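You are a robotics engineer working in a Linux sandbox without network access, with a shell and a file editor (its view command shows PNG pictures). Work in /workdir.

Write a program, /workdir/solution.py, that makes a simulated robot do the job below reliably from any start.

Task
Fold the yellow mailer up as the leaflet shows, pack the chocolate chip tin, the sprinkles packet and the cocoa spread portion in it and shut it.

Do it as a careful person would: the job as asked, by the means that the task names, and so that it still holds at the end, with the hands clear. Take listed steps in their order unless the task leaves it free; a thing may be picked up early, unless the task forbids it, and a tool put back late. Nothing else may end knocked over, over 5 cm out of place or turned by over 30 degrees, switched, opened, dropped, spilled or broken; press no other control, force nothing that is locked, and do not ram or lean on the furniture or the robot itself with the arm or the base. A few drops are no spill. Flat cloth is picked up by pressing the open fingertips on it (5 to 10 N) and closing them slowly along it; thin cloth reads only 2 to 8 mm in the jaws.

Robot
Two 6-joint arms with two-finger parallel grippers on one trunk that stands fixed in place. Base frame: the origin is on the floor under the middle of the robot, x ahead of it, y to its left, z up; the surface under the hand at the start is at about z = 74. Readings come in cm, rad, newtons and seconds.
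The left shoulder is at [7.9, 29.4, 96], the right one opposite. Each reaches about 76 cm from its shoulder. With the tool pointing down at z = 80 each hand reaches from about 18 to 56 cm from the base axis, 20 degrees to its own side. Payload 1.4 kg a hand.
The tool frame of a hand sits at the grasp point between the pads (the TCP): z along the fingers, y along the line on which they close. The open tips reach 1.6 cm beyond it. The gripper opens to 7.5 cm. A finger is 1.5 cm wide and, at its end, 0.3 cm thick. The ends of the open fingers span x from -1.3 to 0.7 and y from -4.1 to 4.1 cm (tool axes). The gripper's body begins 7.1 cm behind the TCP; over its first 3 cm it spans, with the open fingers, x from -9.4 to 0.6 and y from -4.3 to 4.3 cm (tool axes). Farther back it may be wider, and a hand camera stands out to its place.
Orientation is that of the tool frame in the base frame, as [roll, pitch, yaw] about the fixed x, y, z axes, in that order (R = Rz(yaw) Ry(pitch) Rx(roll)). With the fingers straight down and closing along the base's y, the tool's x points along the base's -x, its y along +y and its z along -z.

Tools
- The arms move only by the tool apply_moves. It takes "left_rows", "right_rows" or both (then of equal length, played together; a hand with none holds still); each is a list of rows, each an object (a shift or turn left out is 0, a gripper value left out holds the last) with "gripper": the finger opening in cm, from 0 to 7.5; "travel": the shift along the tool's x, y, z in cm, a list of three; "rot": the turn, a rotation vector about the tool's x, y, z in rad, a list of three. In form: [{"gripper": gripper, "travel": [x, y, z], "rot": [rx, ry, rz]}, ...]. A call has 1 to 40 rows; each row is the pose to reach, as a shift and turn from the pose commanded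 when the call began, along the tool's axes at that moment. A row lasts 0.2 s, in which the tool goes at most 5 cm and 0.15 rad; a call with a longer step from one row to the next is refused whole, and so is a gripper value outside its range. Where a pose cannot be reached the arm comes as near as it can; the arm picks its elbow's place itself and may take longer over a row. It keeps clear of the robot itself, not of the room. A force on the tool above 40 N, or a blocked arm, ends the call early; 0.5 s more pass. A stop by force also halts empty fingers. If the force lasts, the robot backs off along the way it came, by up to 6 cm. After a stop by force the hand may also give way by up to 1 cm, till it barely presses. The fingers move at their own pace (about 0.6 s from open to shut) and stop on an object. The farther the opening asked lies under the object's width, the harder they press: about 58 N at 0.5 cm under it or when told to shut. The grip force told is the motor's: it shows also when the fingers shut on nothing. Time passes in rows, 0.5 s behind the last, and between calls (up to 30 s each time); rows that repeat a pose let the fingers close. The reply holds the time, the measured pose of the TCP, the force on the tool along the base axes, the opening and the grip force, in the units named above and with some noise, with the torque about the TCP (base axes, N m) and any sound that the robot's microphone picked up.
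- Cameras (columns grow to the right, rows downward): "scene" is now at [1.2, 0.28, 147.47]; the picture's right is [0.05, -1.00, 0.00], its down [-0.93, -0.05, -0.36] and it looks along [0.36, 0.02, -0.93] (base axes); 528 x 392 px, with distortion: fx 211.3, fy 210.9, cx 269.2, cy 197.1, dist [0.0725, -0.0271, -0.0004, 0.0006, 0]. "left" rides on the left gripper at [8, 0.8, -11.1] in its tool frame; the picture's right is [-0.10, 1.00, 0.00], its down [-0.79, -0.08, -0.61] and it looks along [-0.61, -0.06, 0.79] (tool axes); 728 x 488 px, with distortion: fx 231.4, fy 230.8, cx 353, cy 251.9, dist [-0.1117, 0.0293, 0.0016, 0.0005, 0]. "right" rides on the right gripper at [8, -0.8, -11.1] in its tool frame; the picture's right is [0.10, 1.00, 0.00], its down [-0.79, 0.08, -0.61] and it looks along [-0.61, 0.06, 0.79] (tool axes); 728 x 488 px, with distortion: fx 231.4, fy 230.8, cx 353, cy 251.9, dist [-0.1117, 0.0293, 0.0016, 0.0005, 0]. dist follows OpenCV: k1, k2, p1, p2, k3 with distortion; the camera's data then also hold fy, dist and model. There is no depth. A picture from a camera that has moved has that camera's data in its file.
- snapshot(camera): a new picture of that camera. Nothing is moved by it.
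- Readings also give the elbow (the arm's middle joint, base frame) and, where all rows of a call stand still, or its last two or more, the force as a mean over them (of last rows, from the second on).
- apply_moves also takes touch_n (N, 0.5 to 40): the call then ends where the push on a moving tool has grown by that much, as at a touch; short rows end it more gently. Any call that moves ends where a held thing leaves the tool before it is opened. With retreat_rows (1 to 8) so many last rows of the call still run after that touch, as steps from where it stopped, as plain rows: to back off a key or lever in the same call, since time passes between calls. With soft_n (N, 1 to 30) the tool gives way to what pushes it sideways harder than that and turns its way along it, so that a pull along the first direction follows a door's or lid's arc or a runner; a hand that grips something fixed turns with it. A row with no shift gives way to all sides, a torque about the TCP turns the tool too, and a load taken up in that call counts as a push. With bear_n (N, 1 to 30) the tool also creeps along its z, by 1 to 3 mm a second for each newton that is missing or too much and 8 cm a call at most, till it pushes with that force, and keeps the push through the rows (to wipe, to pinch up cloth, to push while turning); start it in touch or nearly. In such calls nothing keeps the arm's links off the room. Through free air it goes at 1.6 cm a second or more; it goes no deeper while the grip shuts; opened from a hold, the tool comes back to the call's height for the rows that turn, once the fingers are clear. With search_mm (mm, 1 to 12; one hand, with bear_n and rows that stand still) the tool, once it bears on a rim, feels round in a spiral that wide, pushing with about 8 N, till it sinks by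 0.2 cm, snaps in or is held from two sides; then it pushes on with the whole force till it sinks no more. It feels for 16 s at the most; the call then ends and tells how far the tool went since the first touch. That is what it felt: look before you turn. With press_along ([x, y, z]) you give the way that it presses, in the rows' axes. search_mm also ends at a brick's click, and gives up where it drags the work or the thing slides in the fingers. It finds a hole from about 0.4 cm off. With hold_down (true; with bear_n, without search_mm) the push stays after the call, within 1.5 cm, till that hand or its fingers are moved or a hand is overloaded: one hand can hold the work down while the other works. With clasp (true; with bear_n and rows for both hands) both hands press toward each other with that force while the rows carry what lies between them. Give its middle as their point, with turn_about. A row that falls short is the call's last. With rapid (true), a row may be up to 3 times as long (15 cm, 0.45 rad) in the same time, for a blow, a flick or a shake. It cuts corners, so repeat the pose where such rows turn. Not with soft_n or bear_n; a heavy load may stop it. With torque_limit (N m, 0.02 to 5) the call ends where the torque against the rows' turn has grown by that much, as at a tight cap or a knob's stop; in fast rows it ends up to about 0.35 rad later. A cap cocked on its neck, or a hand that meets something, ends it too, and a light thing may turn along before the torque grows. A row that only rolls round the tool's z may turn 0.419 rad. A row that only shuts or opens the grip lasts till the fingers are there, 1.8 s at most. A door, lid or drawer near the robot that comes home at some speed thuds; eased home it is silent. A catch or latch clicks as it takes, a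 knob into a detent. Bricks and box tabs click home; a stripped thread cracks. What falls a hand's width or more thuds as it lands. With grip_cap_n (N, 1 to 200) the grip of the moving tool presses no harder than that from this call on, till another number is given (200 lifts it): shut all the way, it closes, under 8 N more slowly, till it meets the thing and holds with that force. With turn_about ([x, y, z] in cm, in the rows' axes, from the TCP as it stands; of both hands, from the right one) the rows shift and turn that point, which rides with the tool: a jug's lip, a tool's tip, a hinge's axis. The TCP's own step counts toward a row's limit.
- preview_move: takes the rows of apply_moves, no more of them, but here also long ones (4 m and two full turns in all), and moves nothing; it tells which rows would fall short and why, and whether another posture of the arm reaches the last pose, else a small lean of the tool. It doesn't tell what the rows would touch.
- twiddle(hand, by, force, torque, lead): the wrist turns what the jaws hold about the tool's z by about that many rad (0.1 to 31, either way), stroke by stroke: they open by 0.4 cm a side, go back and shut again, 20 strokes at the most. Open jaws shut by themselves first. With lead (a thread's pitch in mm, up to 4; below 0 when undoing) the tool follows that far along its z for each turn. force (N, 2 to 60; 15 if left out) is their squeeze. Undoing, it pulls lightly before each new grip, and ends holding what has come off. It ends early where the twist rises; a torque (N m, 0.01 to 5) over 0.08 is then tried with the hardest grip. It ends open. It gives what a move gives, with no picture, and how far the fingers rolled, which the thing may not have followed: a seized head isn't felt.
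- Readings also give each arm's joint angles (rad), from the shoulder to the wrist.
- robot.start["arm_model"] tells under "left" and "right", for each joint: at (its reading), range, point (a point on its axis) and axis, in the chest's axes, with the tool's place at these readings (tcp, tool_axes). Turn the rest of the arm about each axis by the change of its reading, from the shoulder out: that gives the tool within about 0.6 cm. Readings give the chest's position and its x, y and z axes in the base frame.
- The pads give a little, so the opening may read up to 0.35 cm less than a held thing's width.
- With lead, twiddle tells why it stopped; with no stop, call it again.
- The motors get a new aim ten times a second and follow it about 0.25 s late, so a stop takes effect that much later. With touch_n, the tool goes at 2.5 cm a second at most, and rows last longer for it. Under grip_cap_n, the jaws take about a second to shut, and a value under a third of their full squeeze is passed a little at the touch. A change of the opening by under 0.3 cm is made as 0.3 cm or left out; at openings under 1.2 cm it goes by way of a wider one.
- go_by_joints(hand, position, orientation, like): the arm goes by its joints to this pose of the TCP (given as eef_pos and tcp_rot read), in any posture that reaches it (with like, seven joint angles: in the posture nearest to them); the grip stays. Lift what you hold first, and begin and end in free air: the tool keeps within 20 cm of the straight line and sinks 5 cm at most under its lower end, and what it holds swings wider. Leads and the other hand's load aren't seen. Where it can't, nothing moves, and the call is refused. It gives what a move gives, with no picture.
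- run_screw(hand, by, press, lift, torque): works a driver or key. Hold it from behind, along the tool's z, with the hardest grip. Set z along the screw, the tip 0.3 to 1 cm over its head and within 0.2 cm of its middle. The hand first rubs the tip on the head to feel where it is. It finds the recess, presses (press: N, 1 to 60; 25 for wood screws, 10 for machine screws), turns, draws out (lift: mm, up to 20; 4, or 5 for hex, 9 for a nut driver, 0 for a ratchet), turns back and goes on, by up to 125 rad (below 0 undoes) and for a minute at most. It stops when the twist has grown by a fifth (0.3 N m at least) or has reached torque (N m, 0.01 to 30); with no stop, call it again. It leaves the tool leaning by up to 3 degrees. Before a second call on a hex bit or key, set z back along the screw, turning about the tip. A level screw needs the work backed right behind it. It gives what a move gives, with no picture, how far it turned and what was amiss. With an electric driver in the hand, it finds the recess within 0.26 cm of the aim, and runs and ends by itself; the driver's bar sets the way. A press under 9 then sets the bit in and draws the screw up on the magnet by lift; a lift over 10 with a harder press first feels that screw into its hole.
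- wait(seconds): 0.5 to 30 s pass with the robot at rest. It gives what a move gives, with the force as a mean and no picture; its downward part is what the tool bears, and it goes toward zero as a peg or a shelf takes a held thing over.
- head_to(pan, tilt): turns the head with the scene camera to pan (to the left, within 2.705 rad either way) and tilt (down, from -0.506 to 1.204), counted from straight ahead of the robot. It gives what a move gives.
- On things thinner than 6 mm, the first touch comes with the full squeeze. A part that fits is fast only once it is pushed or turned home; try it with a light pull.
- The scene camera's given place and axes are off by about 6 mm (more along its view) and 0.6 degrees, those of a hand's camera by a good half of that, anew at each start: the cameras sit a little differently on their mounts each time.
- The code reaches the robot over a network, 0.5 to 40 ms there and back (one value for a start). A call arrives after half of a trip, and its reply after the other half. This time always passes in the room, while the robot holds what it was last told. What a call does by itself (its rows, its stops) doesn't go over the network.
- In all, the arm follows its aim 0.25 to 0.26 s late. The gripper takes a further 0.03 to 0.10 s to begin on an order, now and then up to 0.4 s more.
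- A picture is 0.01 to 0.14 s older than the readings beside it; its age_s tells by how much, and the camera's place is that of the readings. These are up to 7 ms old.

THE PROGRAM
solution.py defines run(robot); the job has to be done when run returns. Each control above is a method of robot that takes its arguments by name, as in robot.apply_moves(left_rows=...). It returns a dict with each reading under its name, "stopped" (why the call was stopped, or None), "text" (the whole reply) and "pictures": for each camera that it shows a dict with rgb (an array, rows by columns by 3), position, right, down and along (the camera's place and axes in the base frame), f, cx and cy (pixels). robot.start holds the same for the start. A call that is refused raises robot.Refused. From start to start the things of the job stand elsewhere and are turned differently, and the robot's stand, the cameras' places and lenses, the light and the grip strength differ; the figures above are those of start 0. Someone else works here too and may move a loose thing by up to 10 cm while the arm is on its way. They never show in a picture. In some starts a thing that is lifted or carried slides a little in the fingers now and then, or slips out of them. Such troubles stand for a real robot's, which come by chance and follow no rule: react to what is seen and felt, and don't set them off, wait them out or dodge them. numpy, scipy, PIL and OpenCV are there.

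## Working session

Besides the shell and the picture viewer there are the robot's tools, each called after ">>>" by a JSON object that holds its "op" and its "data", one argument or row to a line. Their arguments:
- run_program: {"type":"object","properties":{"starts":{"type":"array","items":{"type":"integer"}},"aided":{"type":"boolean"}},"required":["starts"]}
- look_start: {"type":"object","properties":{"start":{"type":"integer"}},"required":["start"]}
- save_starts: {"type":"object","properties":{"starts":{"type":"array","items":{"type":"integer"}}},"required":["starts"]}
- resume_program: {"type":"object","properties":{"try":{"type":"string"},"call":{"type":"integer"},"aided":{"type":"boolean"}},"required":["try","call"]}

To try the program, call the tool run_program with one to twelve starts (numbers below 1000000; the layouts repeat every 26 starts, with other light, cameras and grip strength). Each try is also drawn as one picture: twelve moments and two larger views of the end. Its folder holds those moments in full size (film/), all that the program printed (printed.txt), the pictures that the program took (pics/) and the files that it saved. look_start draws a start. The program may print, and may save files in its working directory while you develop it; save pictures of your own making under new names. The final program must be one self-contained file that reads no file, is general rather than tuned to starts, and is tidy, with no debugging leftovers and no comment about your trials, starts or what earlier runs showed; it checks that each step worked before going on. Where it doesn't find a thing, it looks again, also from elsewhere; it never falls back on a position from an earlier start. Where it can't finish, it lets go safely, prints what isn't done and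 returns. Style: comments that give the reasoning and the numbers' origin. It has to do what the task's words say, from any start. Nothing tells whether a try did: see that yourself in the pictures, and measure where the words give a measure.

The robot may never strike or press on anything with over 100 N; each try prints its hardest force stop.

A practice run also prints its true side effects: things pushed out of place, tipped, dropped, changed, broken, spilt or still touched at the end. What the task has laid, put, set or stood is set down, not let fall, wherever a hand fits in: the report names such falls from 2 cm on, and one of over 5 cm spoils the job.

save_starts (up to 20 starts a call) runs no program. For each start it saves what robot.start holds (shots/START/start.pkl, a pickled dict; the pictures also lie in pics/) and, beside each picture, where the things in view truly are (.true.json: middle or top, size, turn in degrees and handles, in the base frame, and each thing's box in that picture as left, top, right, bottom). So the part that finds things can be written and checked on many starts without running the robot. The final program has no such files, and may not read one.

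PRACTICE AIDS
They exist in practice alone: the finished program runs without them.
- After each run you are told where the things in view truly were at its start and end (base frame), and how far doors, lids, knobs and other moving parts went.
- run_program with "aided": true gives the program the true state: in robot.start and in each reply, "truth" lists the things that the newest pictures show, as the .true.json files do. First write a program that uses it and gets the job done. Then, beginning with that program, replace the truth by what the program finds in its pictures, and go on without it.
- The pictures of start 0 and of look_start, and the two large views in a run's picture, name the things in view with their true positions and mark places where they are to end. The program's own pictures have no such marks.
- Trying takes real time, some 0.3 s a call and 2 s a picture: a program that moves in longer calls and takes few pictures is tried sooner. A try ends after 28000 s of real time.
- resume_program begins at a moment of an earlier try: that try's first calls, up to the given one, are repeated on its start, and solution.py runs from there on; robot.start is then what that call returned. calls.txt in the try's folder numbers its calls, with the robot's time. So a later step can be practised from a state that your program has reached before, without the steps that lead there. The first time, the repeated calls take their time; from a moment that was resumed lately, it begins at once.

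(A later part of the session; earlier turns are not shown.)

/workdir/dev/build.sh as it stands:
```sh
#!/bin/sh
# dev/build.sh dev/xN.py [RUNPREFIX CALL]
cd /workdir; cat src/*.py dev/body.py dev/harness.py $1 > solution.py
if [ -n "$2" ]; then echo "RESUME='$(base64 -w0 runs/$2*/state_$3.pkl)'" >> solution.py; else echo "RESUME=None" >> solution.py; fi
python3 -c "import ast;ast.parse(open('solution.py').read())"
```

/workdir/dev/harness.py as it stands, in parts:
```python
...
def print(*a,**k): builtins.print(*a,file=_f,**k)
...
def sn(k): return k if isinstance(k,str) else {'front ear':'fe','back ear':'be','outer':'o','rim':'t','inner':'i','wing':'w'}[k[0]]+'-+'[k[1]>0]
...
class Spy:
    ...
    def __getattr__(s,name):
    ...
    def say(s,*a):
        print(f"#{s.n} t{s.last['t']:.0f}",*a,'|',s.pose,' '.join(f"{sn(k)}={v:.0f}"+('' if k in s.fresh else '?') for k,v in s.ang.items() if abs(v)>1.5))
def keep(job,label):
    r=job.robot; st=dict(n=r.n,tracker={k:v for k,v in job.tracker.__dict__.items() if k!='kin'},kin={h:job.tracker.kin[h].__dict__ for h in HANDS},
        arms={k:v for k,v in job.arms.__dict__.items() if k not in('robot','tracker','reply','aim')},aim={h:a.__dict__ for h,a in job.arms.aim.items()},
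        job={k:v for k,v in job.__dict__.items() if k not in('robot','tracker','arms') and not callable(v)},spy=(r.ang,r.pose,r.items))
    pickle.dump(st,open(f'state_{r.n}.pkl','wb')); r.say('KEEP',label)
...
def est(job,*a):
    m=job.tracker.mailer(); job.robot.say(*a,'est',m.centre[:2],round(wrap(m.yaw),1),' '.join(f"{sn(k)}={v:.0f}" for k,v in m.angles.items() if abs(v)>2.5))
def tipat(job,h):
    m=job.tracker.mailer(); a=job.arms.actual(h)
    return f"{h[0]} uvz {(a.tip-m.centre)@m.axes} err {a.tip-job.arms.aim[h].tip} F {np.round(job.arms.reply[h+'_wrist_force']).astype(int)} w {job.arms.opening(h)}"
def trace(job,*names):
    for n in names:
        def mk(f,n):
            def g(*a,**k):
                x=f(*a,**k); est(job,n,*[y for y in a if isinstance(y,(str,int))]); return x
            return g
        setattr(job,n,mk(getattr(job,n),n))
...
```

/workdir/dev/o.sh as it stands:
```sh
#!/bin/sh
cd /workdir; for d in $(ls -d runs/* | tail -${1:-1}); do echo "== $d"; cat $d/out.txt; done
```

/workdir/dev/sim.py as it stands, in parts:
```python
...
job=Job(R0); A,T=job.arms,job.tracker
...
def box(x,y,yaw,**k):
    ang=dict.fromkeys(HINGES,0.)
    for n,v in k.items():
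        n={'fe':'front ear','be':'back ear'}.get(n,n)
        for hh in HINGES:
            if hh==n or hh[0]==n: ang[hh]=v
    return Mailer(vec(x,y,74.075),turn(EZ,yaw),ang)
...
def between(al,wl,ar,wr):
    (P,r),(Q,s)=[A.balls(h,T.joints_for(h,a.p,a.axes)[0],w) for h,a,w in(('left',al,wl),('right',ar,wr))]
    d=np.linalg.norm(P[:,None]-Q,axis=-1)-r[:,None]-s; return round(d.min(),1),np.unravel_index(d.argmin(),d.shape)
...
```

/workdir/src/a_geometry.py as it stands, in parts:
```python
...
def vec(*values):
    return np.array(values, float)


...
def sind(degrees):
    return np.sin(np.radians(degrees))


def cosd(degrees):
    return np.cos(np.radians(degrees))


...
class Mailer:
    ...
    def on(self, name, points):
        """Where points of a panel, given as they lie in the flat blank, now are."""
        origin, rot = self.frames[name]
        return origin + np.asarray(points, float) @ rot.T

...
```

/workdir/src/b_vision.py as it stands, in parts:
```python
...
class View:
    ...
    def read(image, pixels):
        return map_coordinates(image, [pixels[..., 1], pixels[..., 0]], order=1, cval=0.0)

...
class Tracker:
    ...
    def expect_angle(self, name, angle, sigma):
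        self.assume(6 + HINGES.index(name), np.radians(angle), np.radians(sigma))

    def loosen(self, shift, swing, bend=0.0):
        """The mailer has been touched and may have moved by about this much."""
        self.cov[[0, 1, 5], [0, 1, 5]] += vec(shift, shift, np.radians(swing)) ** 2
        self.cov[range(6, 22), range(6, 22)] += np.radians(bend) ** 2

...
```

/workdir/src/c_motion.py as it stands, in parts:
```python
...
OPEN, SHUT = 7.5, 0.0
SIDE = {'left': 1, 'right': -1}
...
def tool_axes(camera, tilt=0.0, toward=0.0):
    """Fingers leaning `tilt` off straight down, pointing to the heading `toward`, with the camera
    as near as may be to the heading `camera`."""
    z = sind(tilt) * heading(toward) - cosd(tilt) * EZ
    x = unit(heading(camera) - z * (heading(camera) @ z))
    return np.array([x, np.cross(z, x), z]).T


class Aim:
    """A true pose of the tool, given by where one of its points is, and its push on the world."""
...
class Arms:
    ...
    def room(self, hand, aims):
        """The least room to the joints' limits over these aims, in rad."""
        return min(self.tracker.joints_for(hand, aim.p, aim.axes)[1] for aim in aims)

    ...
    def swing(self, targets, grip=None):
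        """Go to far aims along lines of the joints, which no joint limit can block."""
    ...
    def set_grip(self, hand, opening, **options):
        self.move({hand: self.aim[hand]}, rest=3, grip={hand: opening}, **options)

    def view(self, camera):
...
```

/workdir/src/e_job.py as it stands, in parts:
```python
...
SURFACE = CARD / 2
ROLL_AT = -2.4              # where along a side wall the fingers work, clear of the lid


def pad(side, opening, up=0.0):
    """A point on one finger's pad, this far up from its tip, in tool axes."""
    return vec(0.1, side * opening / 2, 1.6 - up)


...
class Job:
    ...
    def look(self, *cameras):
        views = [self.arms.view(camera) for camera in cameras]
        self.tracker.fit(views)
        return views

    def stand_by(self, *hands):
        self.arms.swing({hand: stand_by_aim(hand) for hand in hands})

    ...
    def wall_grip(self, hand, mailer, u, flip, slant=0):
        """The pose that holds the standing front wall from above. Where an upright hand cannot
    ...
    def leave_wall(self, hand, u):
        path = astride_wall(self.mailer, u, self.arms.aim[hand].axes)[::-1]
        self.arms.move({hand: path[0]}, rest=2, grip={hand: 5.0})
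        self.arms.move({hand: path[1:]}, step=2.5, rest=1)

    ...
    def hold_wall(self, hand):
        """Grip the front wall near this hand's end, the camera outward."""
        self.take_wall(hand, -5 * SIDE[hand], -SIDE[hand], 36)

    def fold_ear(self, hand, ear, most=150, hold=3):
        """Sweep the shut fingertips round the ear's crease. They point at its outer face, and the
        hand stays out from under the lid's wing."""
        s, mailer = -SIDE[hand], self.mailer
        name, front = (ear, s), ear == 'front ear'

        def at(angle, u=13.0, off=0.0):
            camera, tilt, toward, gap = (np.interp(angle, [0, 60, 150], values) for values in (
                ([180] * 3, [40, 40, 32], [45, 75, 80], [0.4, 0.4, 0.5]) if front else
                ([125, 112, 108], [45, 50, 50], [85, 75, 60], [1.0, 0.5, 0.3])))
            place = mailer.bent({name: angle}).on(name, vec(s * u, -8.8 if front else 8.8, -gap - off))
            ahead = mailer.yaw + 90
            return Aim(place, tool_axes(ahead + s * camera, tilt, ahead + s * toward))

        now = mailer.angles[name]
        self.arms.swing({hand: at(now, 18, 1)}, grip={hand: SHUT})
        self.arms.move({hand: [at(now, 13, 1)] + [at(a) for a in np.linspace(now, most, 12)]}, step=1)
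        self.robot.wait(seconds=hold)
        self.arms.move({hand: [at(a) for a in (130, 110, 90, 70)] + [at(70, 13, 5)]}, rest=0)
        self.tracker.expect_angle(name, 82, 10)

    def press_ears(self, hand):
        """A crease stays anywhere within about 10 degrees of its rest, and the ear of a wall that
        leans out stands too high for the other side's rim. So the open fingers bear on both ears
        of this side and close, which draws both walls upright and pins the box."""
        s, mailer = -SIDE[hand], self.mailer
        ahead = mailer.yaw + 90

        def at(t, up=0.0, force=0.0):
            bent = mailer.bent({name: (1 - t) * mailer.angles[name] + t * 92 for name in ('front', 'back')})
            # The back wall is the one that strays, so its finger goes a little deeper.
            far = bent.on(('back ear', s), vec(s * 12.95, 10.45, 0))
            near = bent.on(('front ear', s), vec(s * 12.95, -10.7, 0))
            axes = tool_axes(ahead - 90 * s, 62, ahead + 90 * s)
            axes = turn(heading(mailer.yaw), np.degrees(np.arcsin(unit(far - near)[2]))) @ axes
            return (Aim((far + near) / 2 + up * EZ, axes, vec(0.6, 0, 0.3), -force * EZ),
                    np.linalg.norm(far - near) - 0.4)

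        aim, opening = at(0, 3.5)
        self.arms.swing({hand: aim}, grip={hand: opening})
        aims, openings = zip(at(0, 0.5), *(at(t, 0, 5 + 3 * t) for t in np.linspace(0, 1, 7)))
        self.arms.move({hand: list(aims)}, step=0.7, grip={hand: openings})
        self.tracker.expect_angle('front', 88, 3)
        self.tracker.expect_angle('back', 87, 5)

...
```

```bash
cd /workdir && cat dev/sim.py dev/t21.py dev/replay.py dev/off.py dev/mont.py dev/x7.py; ls runs | tail -5
```

```text
# offline Job with no robot, for checking reach and clearance
import pickle,glob,json
for f in sorted(glob.glob('src/*.py')): exec(open(f).read())
np.set_printoptions(precision=2,suppress=True,linewidth=200)
class R0:
    start=pickle.load(open('shots/14/start.pkl','rb'))
job=Job(R0); A,T=job.arms,job.tracker
for h in HANDS: a=stand_by_aim(h); A.goal[h]=T.joints_for(h,a.p,a.axes)[0]; A.aim[h]=a
def box(x,y,yaw,**k):
    ang=dict.fromkeys(HINGES,0.)
    for n,v in k.items():
        n={'fe':'front ear','be':'back ear'}.get(n,n)
        for hh in HINGES:
            if hh==n or hh[0]==n: ang[hh]=v
    return Mailer(vec(x,y,74.075),turn(EZ,yaw),ang)
def gaps(h,aim,w,m,skip=()):
    q,room=T.joints_for(h,aim.p,aim.axes); P,r=A.balls(h,q,w); out={}
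    for name,panel in PANELS.items():
        if name in skip: continue
        o,R=m.frames[name]; l=(P-o)@R; d=np.hypot(np.maximum((l@panel.normals.T-panel.offsets).max(1),0),l[:,2])-r
        if d.min()<1.2: out[name if isinstance(name,str) else name[0]+'-+'[name[1]>0]]=(round(float(d.min()),1),int(d.argmin()))
    t=(P[:,2]-r-74).min(); pl=(np.hypot(np.maximum(P[:,0]-16.3,0),np.maximum(P[:,2]-86,0))-r).min()
    return f"room {room:.2f} table {t:.1f}"+(f" plate {pl:.1f}" if pl<3 else '')+f" {out}"
def between(al,wl,ar,wr):
    (P,r),(Q,s)=[A.balls(h,T.joints_for(h,a.p,a.axes)[0],w) for h,a,w in(('left',al,wl),('right',ar,wr))]
    d=np.linalg.norm(P[:,None]-Q,axis=-1)-r[:,None]-s; return round(d.min(),1),np.unravel_index(d.argmin(),d.shape)
def standoff(m,name,pt,R,w,sign=-1):
    """aim with tip at pt of the panel, moved off along the normal till the fingers just touch"""
    o,F=m.frames[name]; P=PANELS[name]; B=hand_balls(w)[:16]; n=F[:,2]*sign
    aim=Aim(m.on(name,pt),R); l=(aim.p+B[:,:3]@R.T-o)@F
    be=np.maximum((l@P.normals.T-P.offsets).max(1),0); ok=be<B[:,3]
    off=(np.sqrt(np.maximum(B[:,3]**2-be**2,0))-sign*l[:,2])[ok].max()
    return aim.shifted(off*n),off
def clear(h,aim,w,m,own=(),oth=None):
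    q,room=T.joints_for(h,aim.p,aim.axes); P,r=A.balls(h,q,w); best=(9,'')
    for name,panel in PANELS.items():
        o,R=m.frames[name]; l=(P-o)@R; d=np.hypot(np.maximum((l@panel.normals.T-panel.offsets).max(1),0),l[:,2])-r
        if name in own: d=d[16:]
        if d.min()<best[0]: best=(round(float(d.min()),1),name)
    t=(P[:,2]-r-74)[2:].min()
    if t<best[0]: best=(round(t,1),'table')
    if oth is not None:
        d=(np.linalg.norm(P[:,None]-oth[0],axis=-1)-r[:,None]-oth[1]).min()-1
        if d<best[0]: best=(round(d,1),'arm')
    return room,best
exec(open('dev/sim.py').read())
hand='right'; s=1
def nm(b): return f"{b[0]:.1f}{(b[1] if isinstance(b[1],str) else b[1][0])[:3]}"
for x,y in ((42.5,2),(45.5,2),(45.5,-2)):
  base=dict(front=90,back=90,fe=90,be=90,outer=90,rim=90,inner=90)
  H=job.wall_grip('left',box(x,y,-90,**base),-5,-1,36); oth=A.balls('left',T.joints_for('left',H.p,H.axes)[0],0)
  print('wing',x,y)
  for cams,tilts,tows in (([125,112,108],[45,50,50],[85,75,60]),([110,105,100],[55,55,55],[90,75,55]),([-90,-100,-115],[55,55,55],[90,80,65])):
    out=[]
    for w in (0,30,60,90,120,145):
        m=box(x,y,-90,**base).bent({('wing',1):w,'lid':10*(w<70)})
        c,t,to=(np.interp(w,[0,60,150],v) for v in(cams,tilts,tows)); R=tool_axes(c,t,to)
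        aim,off=standoff(m,('wing',1),vec(12.3,15.5,0),R,0)
        room,b=clear(hand,aim,0,m,own=(('wing',1),),oth=oth); out.append(f"{room:.2f}/{off:.1f}/{nm(b)}")
    print('  ',cams,' '.join(out))
  print('pinch')
  for sig,u in ((30,2),(40,3),(50,4),(60,4)):
    out=[]
    for lid,f in ((0,0),(8,0),(8,30),(5,60),(3,75),(0,85)):
        m=box(x,y,-90,wing=82,flap=f,lid=lid,**base)
        U,V,N=m.frames['flap'][1].T
        z=-sind(sig)*s*U-cosd(sig)*V; R=np.array([np.cross(N,z),N,z]).T
        aim=Aim(m.on('flap',vec(s*u,25.3,0)),R)
        room,b=clear(hand,aim,0,m,own=('flap',),oth=oth); out.append(f"{room:.2f}/{nm(b)}")
    print('  ',sig,u,' '.join(out))
  print('push')
  for tow,u in ((20,2),(30,2)):
    out=[]
    for f,tilt in ((45,25),(70,35),(90,45),(120,55),(150,60),(170,60)):
        m=box(x,y,-90,wing=82,flap=f,**base); R=tool_axes(tow-90,tilt,tow) if 0 else tool_axes(tow+90,tilt,tow)
        aim,off=standoff(m,'flap',vec(u,26.4,0),R,0)
        room,b=clear(hand,aim,0,m,own=('flap',),oth=oth); out.append(f"{room:.2f}/{off:.1f}/{nm(b)}")
    print('  ',tow,u,' '.join(out))
# offline: views + logged tracker states of a run
import pickle,glob,json
from PIL import Image
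for f in sorted(glob.glob('src/*.py')): exec(open(f).read())
np.set_printoptions(precision=2,suppress=True,linewidth=200)
def sn(k): return k if isinstance(k,str) else {'front ear':'fe','back ear':'be','outer':'o','rim':'t','inner':'i','wing':'w'}[k[0]]+'-+'[k[1]>0]
def loadrun(prefix):
    d=sorted(glob.glob(f'runs/{prefix}*'))[0]; log=pickle.load(open(d+'/log.pkl','rb'))
    st=pickle.load(open(sorted(glob.glob(d+'/state_*.pkl'))[0],'rb'))
    def mk(c,dd): o=c.__new__(c); o.__dict__.update(dd); return o
    T=mk(Tracker,st['tracker']); T.kin={h:mk(Kinematics,k) for h,k in st['kin'].items()}
    fs=[f for f in sorted(glob.glob(d+'/pics/*.png')) if '/000_' not in f][-len(log):]
    for e,f in zip(log,fs):
        assert e['camera'] in f,(e['camera'],f)
        p=json.load(open(f[:-3]+'json')); p['rgb']=np.array(Image.open(f).convert('RGB')); e['pic']=p; e['file']=f
    return T,log
def restore(T,e):
    T.x,T.cov=e['x'].copy(),e['cov'].copy(); v=View(e['camera'],e['pic'],e['joints']); T.place(v); return v
def overlay(v,m,scale=1.0):
    im=np.ascontiguousarray(v.rgb.copy())
    for n in PANELS:
        c=m.outline(n); P=np.concatenate([np.linspace(a,b,8) for a,b in zip(c,np.roll(c,-1,0))]); px=v.project(P); ok=v.sees(P,-50)
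        for a,b,o1,o2 in zip(px,px[1:],ok,ok[1:]):
            if o1 and o2: cv2.line(im,tuple(np.round(a*16).astype(int)),tuple(np.round(b*16).astype(int)),(255,0,255),1,cv2.LINE_AA,4)
    im=Image.fromarray(im)
    im=im.crop((120,60,420,261)) if v.camera=='scene' else im.rotate(180)
    return im.resize((int(728*scale),int(488*scale)),Image.LANCZOS)
def sheet(ims,cols=2,out='v/a.png'):
    w,h=ims[0].size; W=Image.new('RGB',(w*cols,h*((len(ims)+cols-1)//cols)))
    for i,im in enumerate(ims): W.paste(im,((i%cols)*w,(i//cols)*h))
    W.save(out)
def show(m): return f"{m.centre[:2]} {wrap(m.yaw):.1f} "+' '.join(f"{sn(k)}={v:.0f}" for k,v in m.angles.items() if abs(v)>2.5)
import pickle,glob,json
for f in ('a_geometry','b_vision'): exec(open(f'src/{f}.py').read())
np.set_printoptions(precision=2,suppress=True,linewidth=200)
def shot(s):
    st=pickle.load(open(f'shots/{s}/start.pkl','rb')); t=json.load(open(glob.glob(f'shots/{s}/pics/*scene*.true.json')[0]))
    return st,(t if isinstance(t,list) else t.get('things',t))
import sys,glob
from PIL import Image
def mont(files,out='v/a.png',cols=2,scale=1.0,rot=True):
    ims=[]
    for f in files:
        im=Image.open(f).convert('RGB')
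        if rot and ('left' in f or 'right' in f): im=im.rotate(180)
        if 'scene' in f: im=im.crop((120,60,420,261)).resize((728,488),Image.LANCZOS)
        ims.append(im.resize((int(728*scale),int(488*scale)),Image.LANCZOS))
    w,h=ims[0].size
    W=Image.new('RGB',(w*cols,h*((len(ims)+cols-1)//cols)))
    for i,im in enumerate(ims): W.paste(im,((i%cols)*w,(i//cols)*h))
    W.save(out)
if __name__=='__main__':
    run=sorted(glob.glob(f'runs/{sys.argv[1]}*'))[0] if sys.argv[1]!='-' else sorted(glob.glob('runs/*'))[-1]
    cols=int(sys.argv[2]); sc=float(sys.argv[3])
    al=[f for f in sorted(glob.glob(run+'/pics/*.png')) if '/000_' not in f]
    fs=[al[int(i)] for i in sys.argv[4:]] if len(sys.argv)>4 else al
    print([f.split('/')[-1] for f in fs]); mont(fs,cols=cols,scale=sc)
def trial(job):
    global WATCH; WATCH=False
    A,T,r=job.arms,job.tracker,job.robot
    trace(job,'carry','fold_front','fold_back','bring_blank')
    def wait(**k):
        x=r.__getattr__('wait')(**k); A.view('right'); A.view('scene'); r.say('held',tipat(job,'right')); return x
    r.wait=wait
    job.calibrate(); job.bring_blank(vec(job.edge+9.3,0,0),-90); keep(job,'flat')
    job.fold_front(); job.stand_by('right'); job.look('left','scene')
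    job.carry(vec(51,4,0),90,-1); keep(job,'O2')
    job.fold_back(); job.stand_by('right'); job.look('left','scene'); keep(job,'back')
    job.carry(vec(max(42,job.edge+5),0,0),-90,1); job.stand_by('left'); job.look('scene'); keep(job,'O1')
051_start6
052_start6
053_start6
054_start6
055_start6
```

```bash
cd /workdir && ls runs/055_start6 runs/055_start6/film; ls v | head -50; cat runs/055_start6/out.txt | tail -12; python3 - <<'E'
import json,glob
t=json.load(open(glob.glob('shots/6/pics/*scene*.true.json')[0]))
for x in (t if isinstance(t,list) else t.get('things',t)): print({k:v for k,v in x.items() if k!='box'})
E
```

```text
runs/055_start6:
calls.txt
film
film.png
log.pkl
out.txt
pics
printed.txt
solution.py
state_177.pkl
state_184.pkl
state_196.pkl

runs/055_start6/film:
00_384s.png
01_384s.png
02_384s.png
03_405s.png
04_405s.png
05_427s.png
06_427s.png
07_451s.png
08_451s.png
09_460s.png
10_460s.png
11_460s.png
a.png
all.png
b.png
cams017.pkl
  186 r uvz [ 8.8  -2.19  2.76] err [0.23 0.75 0.04] F [ 0 -4  4] w 0.69 g 57.0 t 82.0 phi 180.5 o 90.4 front 89.6 ([42.5, 2.9, 74.2], -92.0, 1) tilt -5.1
   moved 187 ['seat_tabs', 'move', 'move'] ([42.8, 3.3, 74.1], -92.0, 0)
   ! 187 None ['heard: click, click']
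  187 r uvz [ 8.62 -1.97  2.68] err [0.47 1.21 0.01] F [-4 -8 12] w 1.06 g 56.9 t 95.1 phi 180.4 o 90.4 front 89.6 ([42.8, 3.3, 74.1], -92.0, 0) tilt -11.3
  188 r uvz [ 8.51 -1.75  3.06] err [0.22 0.1  0.38] F [ 0 -5  2] w 0.92 g 56.9 t 93.9 phi 180.5 o 90.4 front 89.6 ([42.9, 3.3, 74.3], -92.0, 1) tilt -9.5
  189 r uvz [ 8.31 -1.87  3.11] err [0.11 0.31 0.43] F [ 0 -1  0] w 3.0 g 0.0 t 93.5 phi 180.4 o 89.6 front 89.6 ([42.9, 3.3, 74.3], -92.0, 1) tilt -9.6
#189 t444 seat_tabs right est [42.33  2.45] -92.2 front=88 back=91 fe+=82 be+=80 o+=90 t+=75 i+=100 fe-=90 be-=90 o-=90 t-=90 i-=90 | ([42.9, 3.3, 74.3], -92.0, 1) fe+=90 fe-=90? i+=87 t+=94 front=90 o+=90 o-=90 t-=84 i-=95 be-=90 be+=90 back=89 w+=4
True
#194 t454 leave_wall left -5 est [42.33  2.45] -92.2 front=88 back=91 fe+=90 be+=90 o+=90 t+=90 i+=90 fe-=90 be-=90 o-=90 t-=90 i-=90 | ([42.6, 2.9, 74.1], -92.0, 0) fe+=90 fe-=90? i+=87 t+=94 front=90 o+=90 o-=90 t-=84 i-=95 be-=90? be+=90? back=89 w+=4?
#196 t460 est [42.76  2.73] -92.7 front=88 back=91 fe+=90 be+=90 o+=90 t+=90 i+=90 fe-=90 be-=90 o-=90 t-=90 i-=90 | ([42.6, 2.9, 74.1], -92.0, 0) fe+=90 fe-=90? i+=87 t+=94 front=90? o+=90 o-=90 t-=84 i-=95 be-=90? be+=90 back=89? w+=4
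#196 t460 KEEP sides | ([42.6, 2.9, 74.1], -92.0, 0) fe+=90 fe-=90? i+=87 t+=94 front=90? o+=90 o-=90 t-=84 i-=95 be-=90? be+=90 back=89? w+=4
#196 t460 end | ([42.6, 2.9, 74.1], -92.0, 0) fe+=90 fe-=90? i+=87 t+=94 front=90? o+=90 o-=90 t-=84 i-=95 be-=90? be+=90 back=89? w+=4
{'name': 'yellow mailer', 'centre': [46.2, 19.1, 74.1], 'size': [19.1, 11.2, 0.2], 'yaw': -93.0, 'tilt': 0, 'foot_top_z': [74.0, 74.2]}
{'name': 'chocolate chip tin', 'centre': [41.1, -17.7, 75.1], 'size': [5.0, 5.0, 2.2], 'yaw': -37.0, 'tilt': 0, 'foot_top_z': [74.0, 76.2]}
{'name': 'yellow mailer inside', 'top': [46.6, 19.1, 74.2], 'size': [15.2, 8.6], 'yaw': -93.0}
{'name': 'sprinkles packet', 'centre': [53.4, -8.6, 75.0], 'size': [4.0, 6.5, 2.0], 'yaw': 103.0, 'tilt': 0, 'foot_top_z': [74.0, 76.0]}
{'name': 'cocoa spread portion', 'centre': [54.7, 49.7, 74.9], 'size': [4.2, 5.6, 1.8], 'yaw': 1.0, 'tilt': 0, 'foot_top_z': [74.0, 75.8]}
{'name': 'yellow mailer right front ear', 'centre': [37.1, 7.8, 74.1], 'handles': [[37.4, 5.9, 74.1]], 'moves': 'turns', 'axis': [-1.0, 0.06, 0.0], 'pivot': [37.0, 10.3, 74.1], 'now': -0.0, 'shut_open': [90.0, 0.0]}
{'name': 'yellow mailer left front ear', 'centre': [38.5, 31.4, 74.1], 'handles': [[39.0, 33.3, 74.1]], 'moves': 'turns', 'axis': [1.0, -0.06, 0.0], 'pivot': [38.1, 28.9, 74.1], 'now': -0.0, 'shut_open': [90.0, 0.0]}
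{'name': 'yellow mailer right inner wall', 'centre': [45.1, 0.1, 74.1], 'handles': [[45.0, -2.0, 74.1]], 'moves': 'turns', 'axis': [-1.0, 0.06, 0.0], 'pivot': [45.3, 3.1, 74.1], 'now': 0.0, 'shut_open': [90.0, 0.0]}
{'name': 'yellow mailer right wall top', 'centre': [45.3, 3.3, 74.1], 'moves': 'turns', 'axis': [-1.0, 0.06, 0.0], 'pivot': [45.3, 3.6, 74.1], 'now': 0.0, 'shut_open': [90.0, 0.0]}
{'name': 'yellow mailer front wall', 'centre': [37.7, 19.6, 74.1], 'moves': 'turns', 'axis': [0.06, 1.0, 0.0], 'pivot': [40.6, 19.4, 74.1], 'now': 0.0, 'shut_open': [90.0, 0.0]}
{'name': 'yellow mailer right outer wall', 'centre': [45.5, 6.5, 74.1], 'moves': 'turns', 'axis': [-1.0, 0.06, 0.0], 'pivot': [45.7, 9.6, 74.1], 'now': -0.0, 'shut_open': [90.0, 0.0]}
{'name': 'yellow mailer left outer wall', 'centre': [47.0, 31.7, 74.1], 'moves': 'turns', 'axis': [1.0, -0.06, 0.0], 'pivot': [46.8, 28.7, 74.1], 'now': -0.0, 'shut_open': [90.0, 0.0]}
{'name': 'yellow mailer left wall top', 'centre': [47.1, 34.9, 74.1], 'moves': 'turns', 'axis': [1.0, -0.06, 0.0], 'pivot': [47.1, 34.7, 74.1], 'now': 0.0, 'shut_open': [90.0, 0.0]}
{'name': 'yellow mailer left inner wall', 'centre': [47.3, 38.1, 74.1], 'handles': [[47.5, 40.3, 74.1]], 'moves': 'turns', 'axis': [1.0, -0.06, 0.0], 'pivot': [47.2, 35.1, 74.1], 'now': 0.0, 'shut_open': [90.0, 0.0]}
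{'name': 'yellow mailer left back ear', 'centre': [55.3, 30.4, 74.1], 'handles': [[55.1, 32.4, 74.1]], 'moves': 'turns', 'axis': [1.0, -0.06, 0.0], 'pivot': [55.4, 27.9, 74.1], 'now': 0.0, 'shut_open': [90.0, 0.0]}
{'name': 'yellow mailer right back ear', 'centre': [54.0, 6.8, 74.1], 'handles': [[53.5, 4.9, 74.1]], 'moves': 'turns', 'axis': [-1.0, 0.06, 0.0], 'pivot': [54.3, 9.3, 74.1], 'now': 0.0, 'shut_open': [90.0, 0.0]}
```

```bash
cd /workdir && python3 - <<'E'
import json,glob
t=json.load(open(glob.glob('shots/6/pics/*scene*.true.json')[0]))
for x in (t if isinstance(t,list) else t.get('things',t)):
    if any(k in x['name'] for k in ('lid','flap','back wall','leaflet')): print({k:v for k,v in x.items() if k!='box'})
E
ls runs/055_start6/pics | tail; python3 dev/mont.py 055 2 1 -1 -2; ls v/*leaf* 2>/dev/null; ls v
```

```text
217_right.json
217_right.png
223_left.json
223_left.png
225_right.json
225_right.png
231_right.json
231_right.png
238_scene.json
238_scene.png
['238_scene.png', '231_right.png']
a.png
all.png
b.png
cams017.pkl
```

View /workdir/runs/055_start6/film.png

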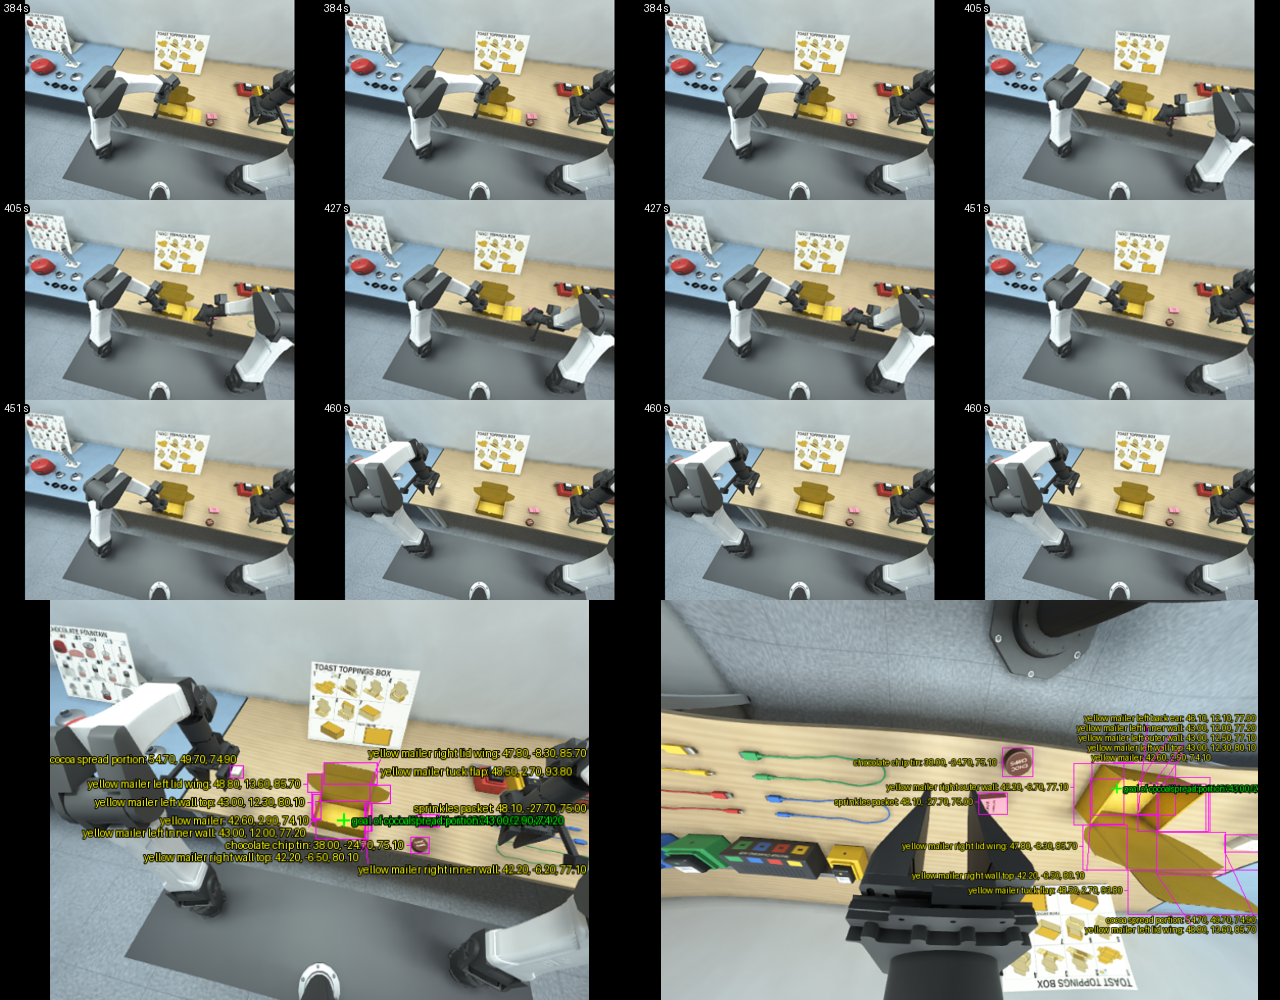

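```bash
cd /workdir && python3 - <<'E'
import re
s=open('src/e_job.py').read()
i=s.index('    def fold_ear(');j=s.index('    def press_ears(')
s=s[:i]+'''    def fold_in(self, hand, part, most=150, hold=3):
        """Sweep the shut fingertips round the upright crease of an ear or a wing. They point at its
        outer face, and the hand stays out from under the wing."""
        s, mailer = -SIDE[hand], self.mailer
        name, (u, v, *table) = (part, s), SWEEPS[part]

        def at(angle, out=0.0, off=0.0):
            camera, tilt, toward, gap = (np.interp(angle, [0, 60, 150], values) for values in table)
            place = mailer.bent({name: angle}).on(name, vec(s * (u + out), v, -gap - off))
            ahead = mailer.yaw + 90
            return Aim(place, tool_axes(ahead + s * camera, tilt, ahead + s * toward))

        now = mailer.angles[name]
        self.arms.swing({hand: at(now, 5, 1)}, grip={hand: SHUT})
        self.arms.move({hand: [at(now, 0, 1)] + [at(a) for a in np.linspace(now, most, 12)]}, step=1)
        self.robot.wait(seconds=hold)
        self.arms.move({hand: [at(a) for a in (130, 110, 90, 70)] + [at(70, 0, 5)]}, rest=0)
        self.tracker.expect_angle(name, 82, 10)

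'''+s[j:]
s=s.replace('''def pad(side''','''# Where the fingertips touch (u, v); then, at 0, 60 and 150 degrees of the fold: the camera's heading,
# the fingers' tilt and heading, and how far the tip stands off the card when the finger touches it.
SWEEPS = {'front ear': (13, -8.8, [180, 180, 180], [40, 40, 32], [45, 75, 80], [0.4, 0.4, 0.5]),
          'back ear': (13, 8.8, [125, 112, 108], [45, 50, 50], [85, 75, 60], [1.0, 0.5, 0.3]),
          'wing': (12.3, 15.5, [125, 112, 108], [45, 50, 50], [85, 75, 60], [0.7, 0.3, 0.3])}


def pad(side''',1).replace('clear of the lid\n\n\n# Where','clear of the lid\n# Where')
s+='''
    def crease_flap(self):
        """A push would fold the lid, not the flap, so the flap is pinched and turned about its
        crease. The hand comes in slanting, since it cannot point upward."""
        mailer = self.mailer

        def at(angle, back=0.0):
            bent = mailer.bent({'flap': angle})
            along, out, face = bent.frames['flap'][1].T
            z = -(along + out) / np.sqrt(2)
            return Aim(bent.on('flap', vec(3.5, 25.3, 0)) - back * z, np.array([np.cross(face, z), face, z]).T)

        self.arms.swing({'right': at(0, 7)}, grip={'right': 5.0})
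        self.arms.move({'right': at(0)})
        self.arms.set_grip('right', SHUT)
        self.arms.move({'right': [at(a) for a in range(10, 81, 10)]}, step=1)
        self.robot.wait(seconds=2)
        self.arms.move({'right': [at(a) for a in (65, 50)]}, rest=0)
        self.arms.set_grip('right', 4.0)
        self.arms.move({'right': at(50, 7)}, rest=0)
        self.tracker.expect_angle('flap', 45, 10)

    def fold_flap(self, most=145):
        """Past 45 degrees a push on the flap no longer has the leverage to fold the lid."""
        mailer = self.mailer
        ahead = mailer.yaw + 90

        def at(angle, off=0.0):
            tilt, gap = (np.interp(angle, [45, 90, 150], values) for values in ([25, 45, 60], [0.5, 0.3, 0.2]))
            return Aim(mailer.bent({'flap': angle}).on('flap', vec(1, 26.4, -gap - off)),
                       tool_axes(ahead + 115, tilt, ahead + 25))

        now = mailer.angles['flap']
        self.arms.swing({'right': at(now, 3)}, grip={'right': SHUT})
        self.arms.move({'right': [at(a) for a in np.linspace(now, most, 10)]}, step=1)
        self.robot.wait(seconds=5)
        self.arms.move({'right': [at(a) for a in (120, 100, 80, 60)] + [at(60, 3)]}, rest=0)
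        self.tracker.expect_angle('flap', 83, 10)
'''
open('src/e_job.py','w').write(s)
E
cat >> dev/harness.py <<'E'
def chatty(job,hand,*names):
    A,r=job.arms,job.robot; mv=A.move
    def move(*a,**k):
        mv(*a,**k); print(' ',r.n,tipat(job,hand),' '.join(f"{sn(n)}={r.ang.get(n,0):.0f}"+('' if n in r.fresh else '?') for n in names),r.pose)
    A.move=move
E
cat > dev/x16.py <<'E'
def trial(job):
    A,T,r=job.arms,job.tracker,job.robot
    trace(job,'hold_wall','leave_wall','fold_in','crease_flap','fold_flap')
    def wait(**k):
        x=r.__getattr__('wait')(**k); A.view('scene'); r.say('held'); return x
    r.wait=wait
    job.hold_wall('right'); job.fold_in('left','wing',150); T.loosen(.3,1); T.expect_angle('lid',2,4); job.look('left'); est(job); job.stand_by('left')
    job.leave_wall('right',5); job.stand_by('right'); T.loosen(.3,1)
    job.hold_wall('left'); job.fold_in('right','wing',150); T.loosen(.3,1); T.expect_angle('lid',2,4); job.look('right'); est(job); keep(job,'wings')
    chatty(job,'right','lid','flap')
    job.crease_flap(); T.expect_angle('lid',3,6); job.look('right'); est(job); keep(job,'creased')
    job.fold_flap(); T.expect_angle('lid',3,6); job.look('right'); est(job); del A.move
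    job.stand_by('right'); job.leave_wall('left',-5); job.stand_by('left'); T.loosen(.3,1); job.look('scene','left','right'); est(job); keep(job,'flap')
E
sh dev/build.sh dev/x16.py 055 196
```

```text
(no output)
```

>>> {"op": "resume_program", "data": {
  "try": "runs/055_start6",
  "call": 196,
  "aided": true
}}

```text
start 6: the program ran to its end; ended at 548 s after 35 calls; force stops 0; side effects: tb box front is still touched; tb box flap is still touched; picture: runs/056_start6/film.png
truly, at the start (base frame, cm): yellow mailer middle [46.2, 19.1, 74.1], turned -93.0 degrees; chocolate chip tin middle [41.1, -17.7, 75.1], turned -37.0 degrees; yellow mailer inside top [46.6, 19.1, 74.2], turned -93.0 degrees; sprinkles packet middle [53.4, -8.6, 75.0], turned 103.0 degrees; cocoa spread portion middle [54.7, 49.7, 74.9], turned 1.0 degrees; yellow mailer right front ear middle [37.1, 7.8, 74.1], turned to -0.0 degrees (shut 90.0, open 0.0); yellow mailer left front ear middle [38.5, 31.4, 74.1], turned to -0.0 degrees (shut 90.0, open 0.0); yellow mailer right inner wall middle [45.1, 0.1, 74.1], turned to 0.0 degrees (shut 90.0, open 0.0); yellow mailer right wall top middle [45.3, 3.3, 74.1], turned to 0.0 degrees (shut 90.0, open 0.0); yellow mailer front wall middle [37.7, 19.6, 74.1], turned to 0.0 degrees (shut 90.0, open 0.0); yellow mailer right outer wall middle [45.5, 6.5, 74.1], turned to -0.0 degrees (shut 90.0, open 0.0); yellow mailer left outer wall middle [47.0, 31.7, 74.1], turned to -0.0 degrees (shut 90.0, open 0.0); yellow mailer left wall top middle [47.1, 34.9, 74.1], turned to 0.0 degrees (shut 90.0, open 0.0); yellow mailer left inner wall middle [47.3, 38.1, 74.1], turned to 0.0 degrees (shut 90.0, open 0.0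); yellow mailer left back ear middle [55.3, 30.4, 74.1], turned to 0.0 degrees (shut 90.0, open 0.0); yellow mailer right back ear middle [54.0, 6.8, 74.1], turned to 0.0 degrees (shut 90.0, open 0.0)
truly, at the end (base frame, cm): yellow mailer middle [42.1, 2.7, 74.3], turned -93.0 degrees; chocolate chip tin middle [38.0, -24.7, 75.1], turned -66.0 degrees; yellow mailer inside top [42.5, 2.7, 74.4], turned -93.0 degrees; sprinkles packet middle [48.1, -27.7, 75.0], turned -169.0 degrees; yellow mailer front wall middle [36.5, 3.0, 77.3], turned to 88.5 degrees (shut 90.0, open 0.0); yellow mailer left inner wall middle [42.6, 11.8, 77.3], turned to 94.9 degrees (shut 90.0, open 0.0); yellow mailer left outer wall middle [42.7, 12.3, 77.2], turned to 89.6 degrees (shut 90.0, open 0.0); yellow mailer left wall top middle [42.7, 12.1, 80.2], turned to 84.4 degrees (shut 90.0, open 0.0); yellow mailer left back ear middle [45.8, 11.9, 77.0], turned to 89.5 degrees (shut 90.0, open 0.0); yellow mailer tuck flap middle [45.6, 2.6, 92.9], turned to 47.6 degrees (shut 90.0, open 0.0); yellow mailer left lid wing middle [46.0, 11.7, 85.7], turned to 79.4 degrees (shut 90.0, open 0.0); yellow mailer right lid wing middle [45.1, -6.5, 85.8], turned to 82.1 degrees (shut 90.0, open 0.0); yellow mailer back wall middle [47.8, 2.4, 77.2], turned to 89.4 degrees (shut 90.0, open 0.0); yellow mailer lid middle [47.8, 2.5, 85.6], turned to 3.2 degrees (shut 90.0, open 0.0); yellow mailer right front ear middle [38.5, -6.5, 77.3], turned to 89.5 degrees (shut 90.0, open 0.0); yellow mailer right inner wall middle [41.7, -6.4, 77.3], turned to 86.8 degrees (shut 90.0, open 0.0)
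truly, parts that move: yellow mailer right front ear turns from 90 (shut) to 0 (open) degrees: -0 at the start, -0 to 153.4 on the way, 89.5 at the end; yellow mailer left front ear turns from 90 (shut) to 0 (open) degrees: -0 at the start, -0 to 89.5 on the way, 89.5 at the end; yellow mailer right inner wall turns from 90 (shut) to 0 (open) degrees: 0 at the start, 0 to 98.5 on the way, 86.8 at the end; yellow mailer right wall top turns from 90 (shut) to 0 (open) degrees: 0 at the start, 0 to 102.9 on the way, 93.4 at the end; yellow mailer front wall turns from 90 (shut) to 0 (open) degrees: 0 at the start, 0 to 91.3 on the way, 88.5 at the end; yellow mailer right outer wall turns from 90 (shut) to 0 (open) degrees: -0 at the start, -0 to 90.4 on the way, 89.6 at the end; yellow mailer left outer wall turns from 90 (shut) to 0 (open) degrees: -0 at the start, -0 to 89.6 on the way, 89.6 at the end; yellow mailer left wall top turns from 90 (shut) to 0 (open) degrees: 0 at the start, 0 to 84.4 on the way, 84.4 at the end
```

```bash
cd /workdir && sh dev/o.sh
```

```text
== runs/056_start6
   moved 200 ['hold_wall', 'take_wall', 'move'] ([42.1, 2.9, 74.1], -93.0, 0)
#200 t471 hold_wall right est [42.72  2.78] -92.6 front=88 back=91 fe+=90 be+=90 o+=90 t+=90 i+=90 fe-=90 be-=90 o-=90 t-=90 i-=90 | ([42.1, 2.9, 74.1], -93.0, 0) fe+=90 fe-=90 i+=87 t+=94 front=90 o+=90 o-=90? t-=84? i-=95 be-=90? be+=90 back=89 w+=4
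#204 t482 held | ([42.1, 2.9, 74.1], -93.0, 0) fe+=90 fe-=90? i+=87 t+=94 front=90 o+=90 o-=90 t-=84 i-=95 be-=90 be+=90? back=89? w-=139 lid=-2 w+=4?
#205 t484 fold_in left wing 150 est [42.72  2.78] -92.6 front=88 back=91 fe+=90 be+=90 o+=90 t+=90 i+=90 fe-=90 be-=90 w-=82 o-=90 t-=90 i-=90 | ([42.0, 2.9, 74.1], -93.0, 0) fe+=90 fe-=90? i+=87 t+=93 front=90 o+=90 o-=90 t-=84 i-=95 be-=90 be+=90 back=89? w-=80 lid=-2? w+=4?
#206 t484 est [42.35  2.84] -92.7 front=88 back=90 lid=-3 fe+=90 be+=90 o+=90 t+=90 i+=90 fe-=90 be-=90 w-=82 o-=90 t-=90 i-=90 | ([42.0, 2.9, 74.1], -93.0, 0) fe+=90? fe-=90? i+=87 t+=93 front=90 o+=90 o-=90 t-=84 i-=95 be-=90 be+=90 back=89 w-=80 lid=-2? w+=4?
#209 t490 leave_wall right 5 est [42.35  2.84] -92.7 front=88 back=90 lid=-3 fe+=90 be+=90 o+=90 t+=90 i+=90 fe-=90 be-=90 w-=82 o-=90 t-=90 i-=90 | ([42.0, 2.9, 74.1], -93.0, 0) fe+=90? fe-=90 i+=87 t+=93 front=91 o+=90 o-=90? t-=84 i-=95? be-=90? be+=90 back=89 w-=80? w+=4
#214 t507 hold_wall left est [42.01  2.69] -92.7 front=89 back=90 lid=-3 fe+=90 be+=90 o+=90 t+=90 i+=90 fe-=90 be-=90 w-=82 o-=90 t-=90 i-=90 | ([41.8, 2.8, 74.1], -93.0, 0) fe+=90 fe-=90 i+=87 t+=93? front=90 o+=90? o-=90 t-=84 i-=95 be-=90 be+=90? back=89 w-=80 w+=4?
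#218 t519 held | ([41.8, 2.9, 74.1], -93.0, 0) fe+=90? fe-=90 i+=87 t+=93 front=90 o+=90 o-=90 t-=84 i-=95 be-=90 be+=90 back=89? w-=80? lid=-2 w+=144
#219 t521 fold_in right wing 150 est [42.01  2.69] -92.7 front=89 back=90 lid=-3 fe+=90 be+=90 w+=82 o+=90 t+=90 i+=90 fe-=90 be-=90 w-=82 o-=90 t-=90 i-=90 | ([41.8, 2.9, 74.1], -93.0, 0) fe+=90? fe-=90 i+=87 t+=93 front=90 o+=90 o-=90 t-=84 i-=95 be-=90 be+=90 back=89? w-=80 lid=-2? w+=82
#220 t521 est [42.06  2.7 ] -93.1 front=89 back=90 fe+=90 be+=90 w+=82 o+=90 t+=90 i+=90 fe-=90 be-=90 w-=80 o-=89 t-=90 i-=90 | ([41.8, 2.9, 74.1], -93.0, 0) fe+=90 fe-=90? i+=87 t+=93 front=90 o+=90 o-=90 t-=84 i-=95 be-=90 be+=90 back=89? w-=80 lid=-2? w+=82
#220 t521 KEEP wings | ([41.8, 2.9, 74.1], -93.0, 0) fe+=90 fe-=90? i+=87 t+=93 front=90 o+=90 o-=90 t-=84 i-=95 be-=90 be+=90 back=89? w-=80 lid=-2? w+=82
  222 r uvz [ 8.32  6.05 24.51] err [-0.19  0.14 -0.13] F [4 1 2] w 4.98 lid=-2 flap=1 ([41.8, 2.9, 74.1], -93.0, 0)
  223 r uvz [ 3.47  6.07 19.49] err [-0.    0.03 -0.2 ] F [0 0 1] w 4.98 lid=-2 flap=1 ([41.8, 2.9, 74.1], -93.0, 0)
  224 r uvz [ 3.55  6.12 19.32] err [ 0.05 -0.05 -0.37] F [-2 -2  1] w 0.1 lid=-3 flap=1 ([41.8, 2.9, 74.1], -93.0, 0)
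   ! 225 None ['the left forearm leant on something, up to 5 N']
  225 r uvz [ 3.68  3.19 17.36] err [-0.12 -0.17 -0.17] F [ 0 -2  3] w 0.1 lid=2 flap=76 ([42.0, 2.7, 74.1], -93.0, 0)
#227 t543 held | ([42.0, 2.7, 74.1], -93.0, 0) fe+=90? fe-=90? i+=87 t+=93 front=89 o+=90? o-=90 t-=84 i-=95 be-=90 be+=90? back=89 w-=80 lid=2 w+=82 flap=76
   ! 228 None ['the left forearm leant on something, up to 10 N']
  228 r uvz [ 3.77  3.81 18.46] err [-0.15 -0.26 -0.33] F [-2 -1  0] w 0.13 lid=3 flap=47 ([42.1, 2.7, 74.3], -93.0, 1)
   ! 229 None ['the left forearm leant on something, up to 9 N']
  229 r uvz [ 3.54  3.92 18.87] err [-0.02 -0.04  0.08] F [ 0  1 -2] w 4.03 lid=3 flap=48 ([42.1, 2.7, 74.3], -93.0, 1)
  230 r uvz [ 8.47  0.35 22.31] err [ 0.08 -0.03  0.2 ] F [2 2 0] w 4.03 lid=3 flap=48 ([42.1, 2.7, 74.3], -93.0, 1)
#230 t548 crease_flap est [42.06  2.7 ] -93.1 front=89 back=90 flap=45 fe+=90 be+=90 w+=82 o+=90 t+=90 i+=90 fe-=90 be-=90 w-=80 o-=89 t-=90 i-=90 | ([42.1, 2.7, 74.3], -93.0, 1) fe+=90 fe-=90? i+=87 t+=93? front=88 o+=90? o-=90 t-=84 i-=95 be-=90 be+=90? back=89 w-=79 lid=3 w+=82 flap=48
#231 t548 est [42.2   2.63] -92.9 front=89 back=90 flap=47 fe+=90 be+=90 w+=82 o+=90 t+=90 i+=90 fe-=90 be-=90 w-=79 o-=89 t-=90 i-=90 | ([42.1, 2.7, 74.3], -93.0, 1) fe+=90 fe-=90? i+=87 t+=93? front=88 o+=90? o-=90 t-=84 i-=95 be-=90 be+=90? back=89 w-=79 lid=3 w+=82 flap=48
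Traceback (most recent call last):
  File "solution.py", line 1365, in run
    try: trial(job)
  File "solution.py", line 1383, in trial
    job.crease_flap(); T.expect_angle('lid',3,6); job.look('right'); est(job); keep(job,'creased')
  File "solution.py", line 1338, in keep
    pickle.dump(st,open(f'state_{r.n}.pkl','wb')); r.say('KEEP',label)
AttributeError: Can't get local object 'chatty.<locals>.move'

#231 t548 end | ([42.1, 2.7, 74.3], -93.0, 1) fe+=90 fe-=90? i+=87 t+=93? front=88 o+=90? o-=90 t-=84 i-=95 be-=90 be+=90? back=89 w-=79 lid=3 w+=82 flap=48
```

```bash
cd /workdir && sed -i "s/if k not in('robot','tracker','reply','aim')}/if k not in('robot','tracker','reply','aim','move')}/" dev/harness.py && python3 dev/mont.py - 2 0.9 -2 -1 && cat > dev/t22.py <<'E'
exec(open('dev/sim.py').read())
base=dict(front=90,back=90,fe=90,be=90,outer=90,rim=90,inner=90,wing=82)
m=box(42,2.7,-93,**base)
for u,sl in ((-5,36),(-6.5,36),(-5,50),(-6.5,50)):
  H=job.wall_grip('left',m,u,-1,sl)
  for sig in (45,55,65):
    out=[]
    for f in (0,30,50,65,80):
        b=m.bent({'flap':f}); U,V,N=b.frames['flap'][1].T
        z=-sind(sig)*U-cosd(sig)*V; a=Aim(b.on('flap',vec(3.5+(sig-45)/10,25.3,0)),np.array([np.cross(N,z),N,z]).T)
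        g=between(H,0,a,0); out.append(f"{A.room('right',[a]):.2f}/{g[0]}/{g[1][0]},{g[1][1]}")
    print(u,sl,sig,' '.join(out))
E
python3 dev/t22.py
```

```text
['271_scene.png', '275_right.png']
-5 36 45 0.70/10.2/24,0 1.05/9.1/24,2 0.76/8.1/24,8 0.58/6.7/22,24 0.17/5.0/22,24
-5 36 55 0.69/10.9/24,0 0.93/9.8/24,0 0.69/9.1/24,2 0.53/8.5/24,8 0.10/7.7/23,14
-5 36 65 0.52/11.6/24,0 0.70/10.6/24,0 0.65/10.0/24,0 0.46/9.6/24,2 0.07/9.2/24,2
-6.5 36 45 0.70/11.2/24,0 1.05/10.1/24,2 0.76/9.2/24,8 0.58/7.9/22,24 0.17/6.5/22,24
-6.5 36 55 0.69/11.9/24,0 0.93/11.0/24,0 0.69/10.3/24,2 0.53/9.8/24,2 0.10/9.2/23,14
-6.5 36 65 0.52/12.7/24,0 0.70/11.8/24,0 0.65/11.2/24,0 0.46/10.9/24,0 0.07/10.6/24,2
-5 50 45 0.70/12.3/24,0 1.05/11.3/24,0 0.76/10.5/24,8 0.58/9.2/22,24 0.17/7.9/22,24
-5 50 55 0.69/13.0/24,0 0.93/12.1/24,0 0.69/11.5/24,2 0.53/11.1/24,2 0.10/10.6/23,14
-5 50 65 0.52/13.8/24,0 0.70/13.0/24,0 0.65/12.5/24,0 0.46/12.1/24,0 0.07/11.9/24,0
-6.5 50 45 0.70/13.4/24,0 1.05/12.5/24,0 0.76/11.8/24,8 0.58/10.6/22,24 0.17/9.4/22,24
-6.5 50 55 0.69/14.2/24,0 0.93/13.4/24,0 0.69/12.8/24,0 0.53/12.5/24,2 0.10/12.0/23,14
-6.5 50 65 0.52/15.0/24,0 0.70/14.3/24,0 0.65/13.8/24,0 0.46/13.5/24,0 0.07/13.3/24,0
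```

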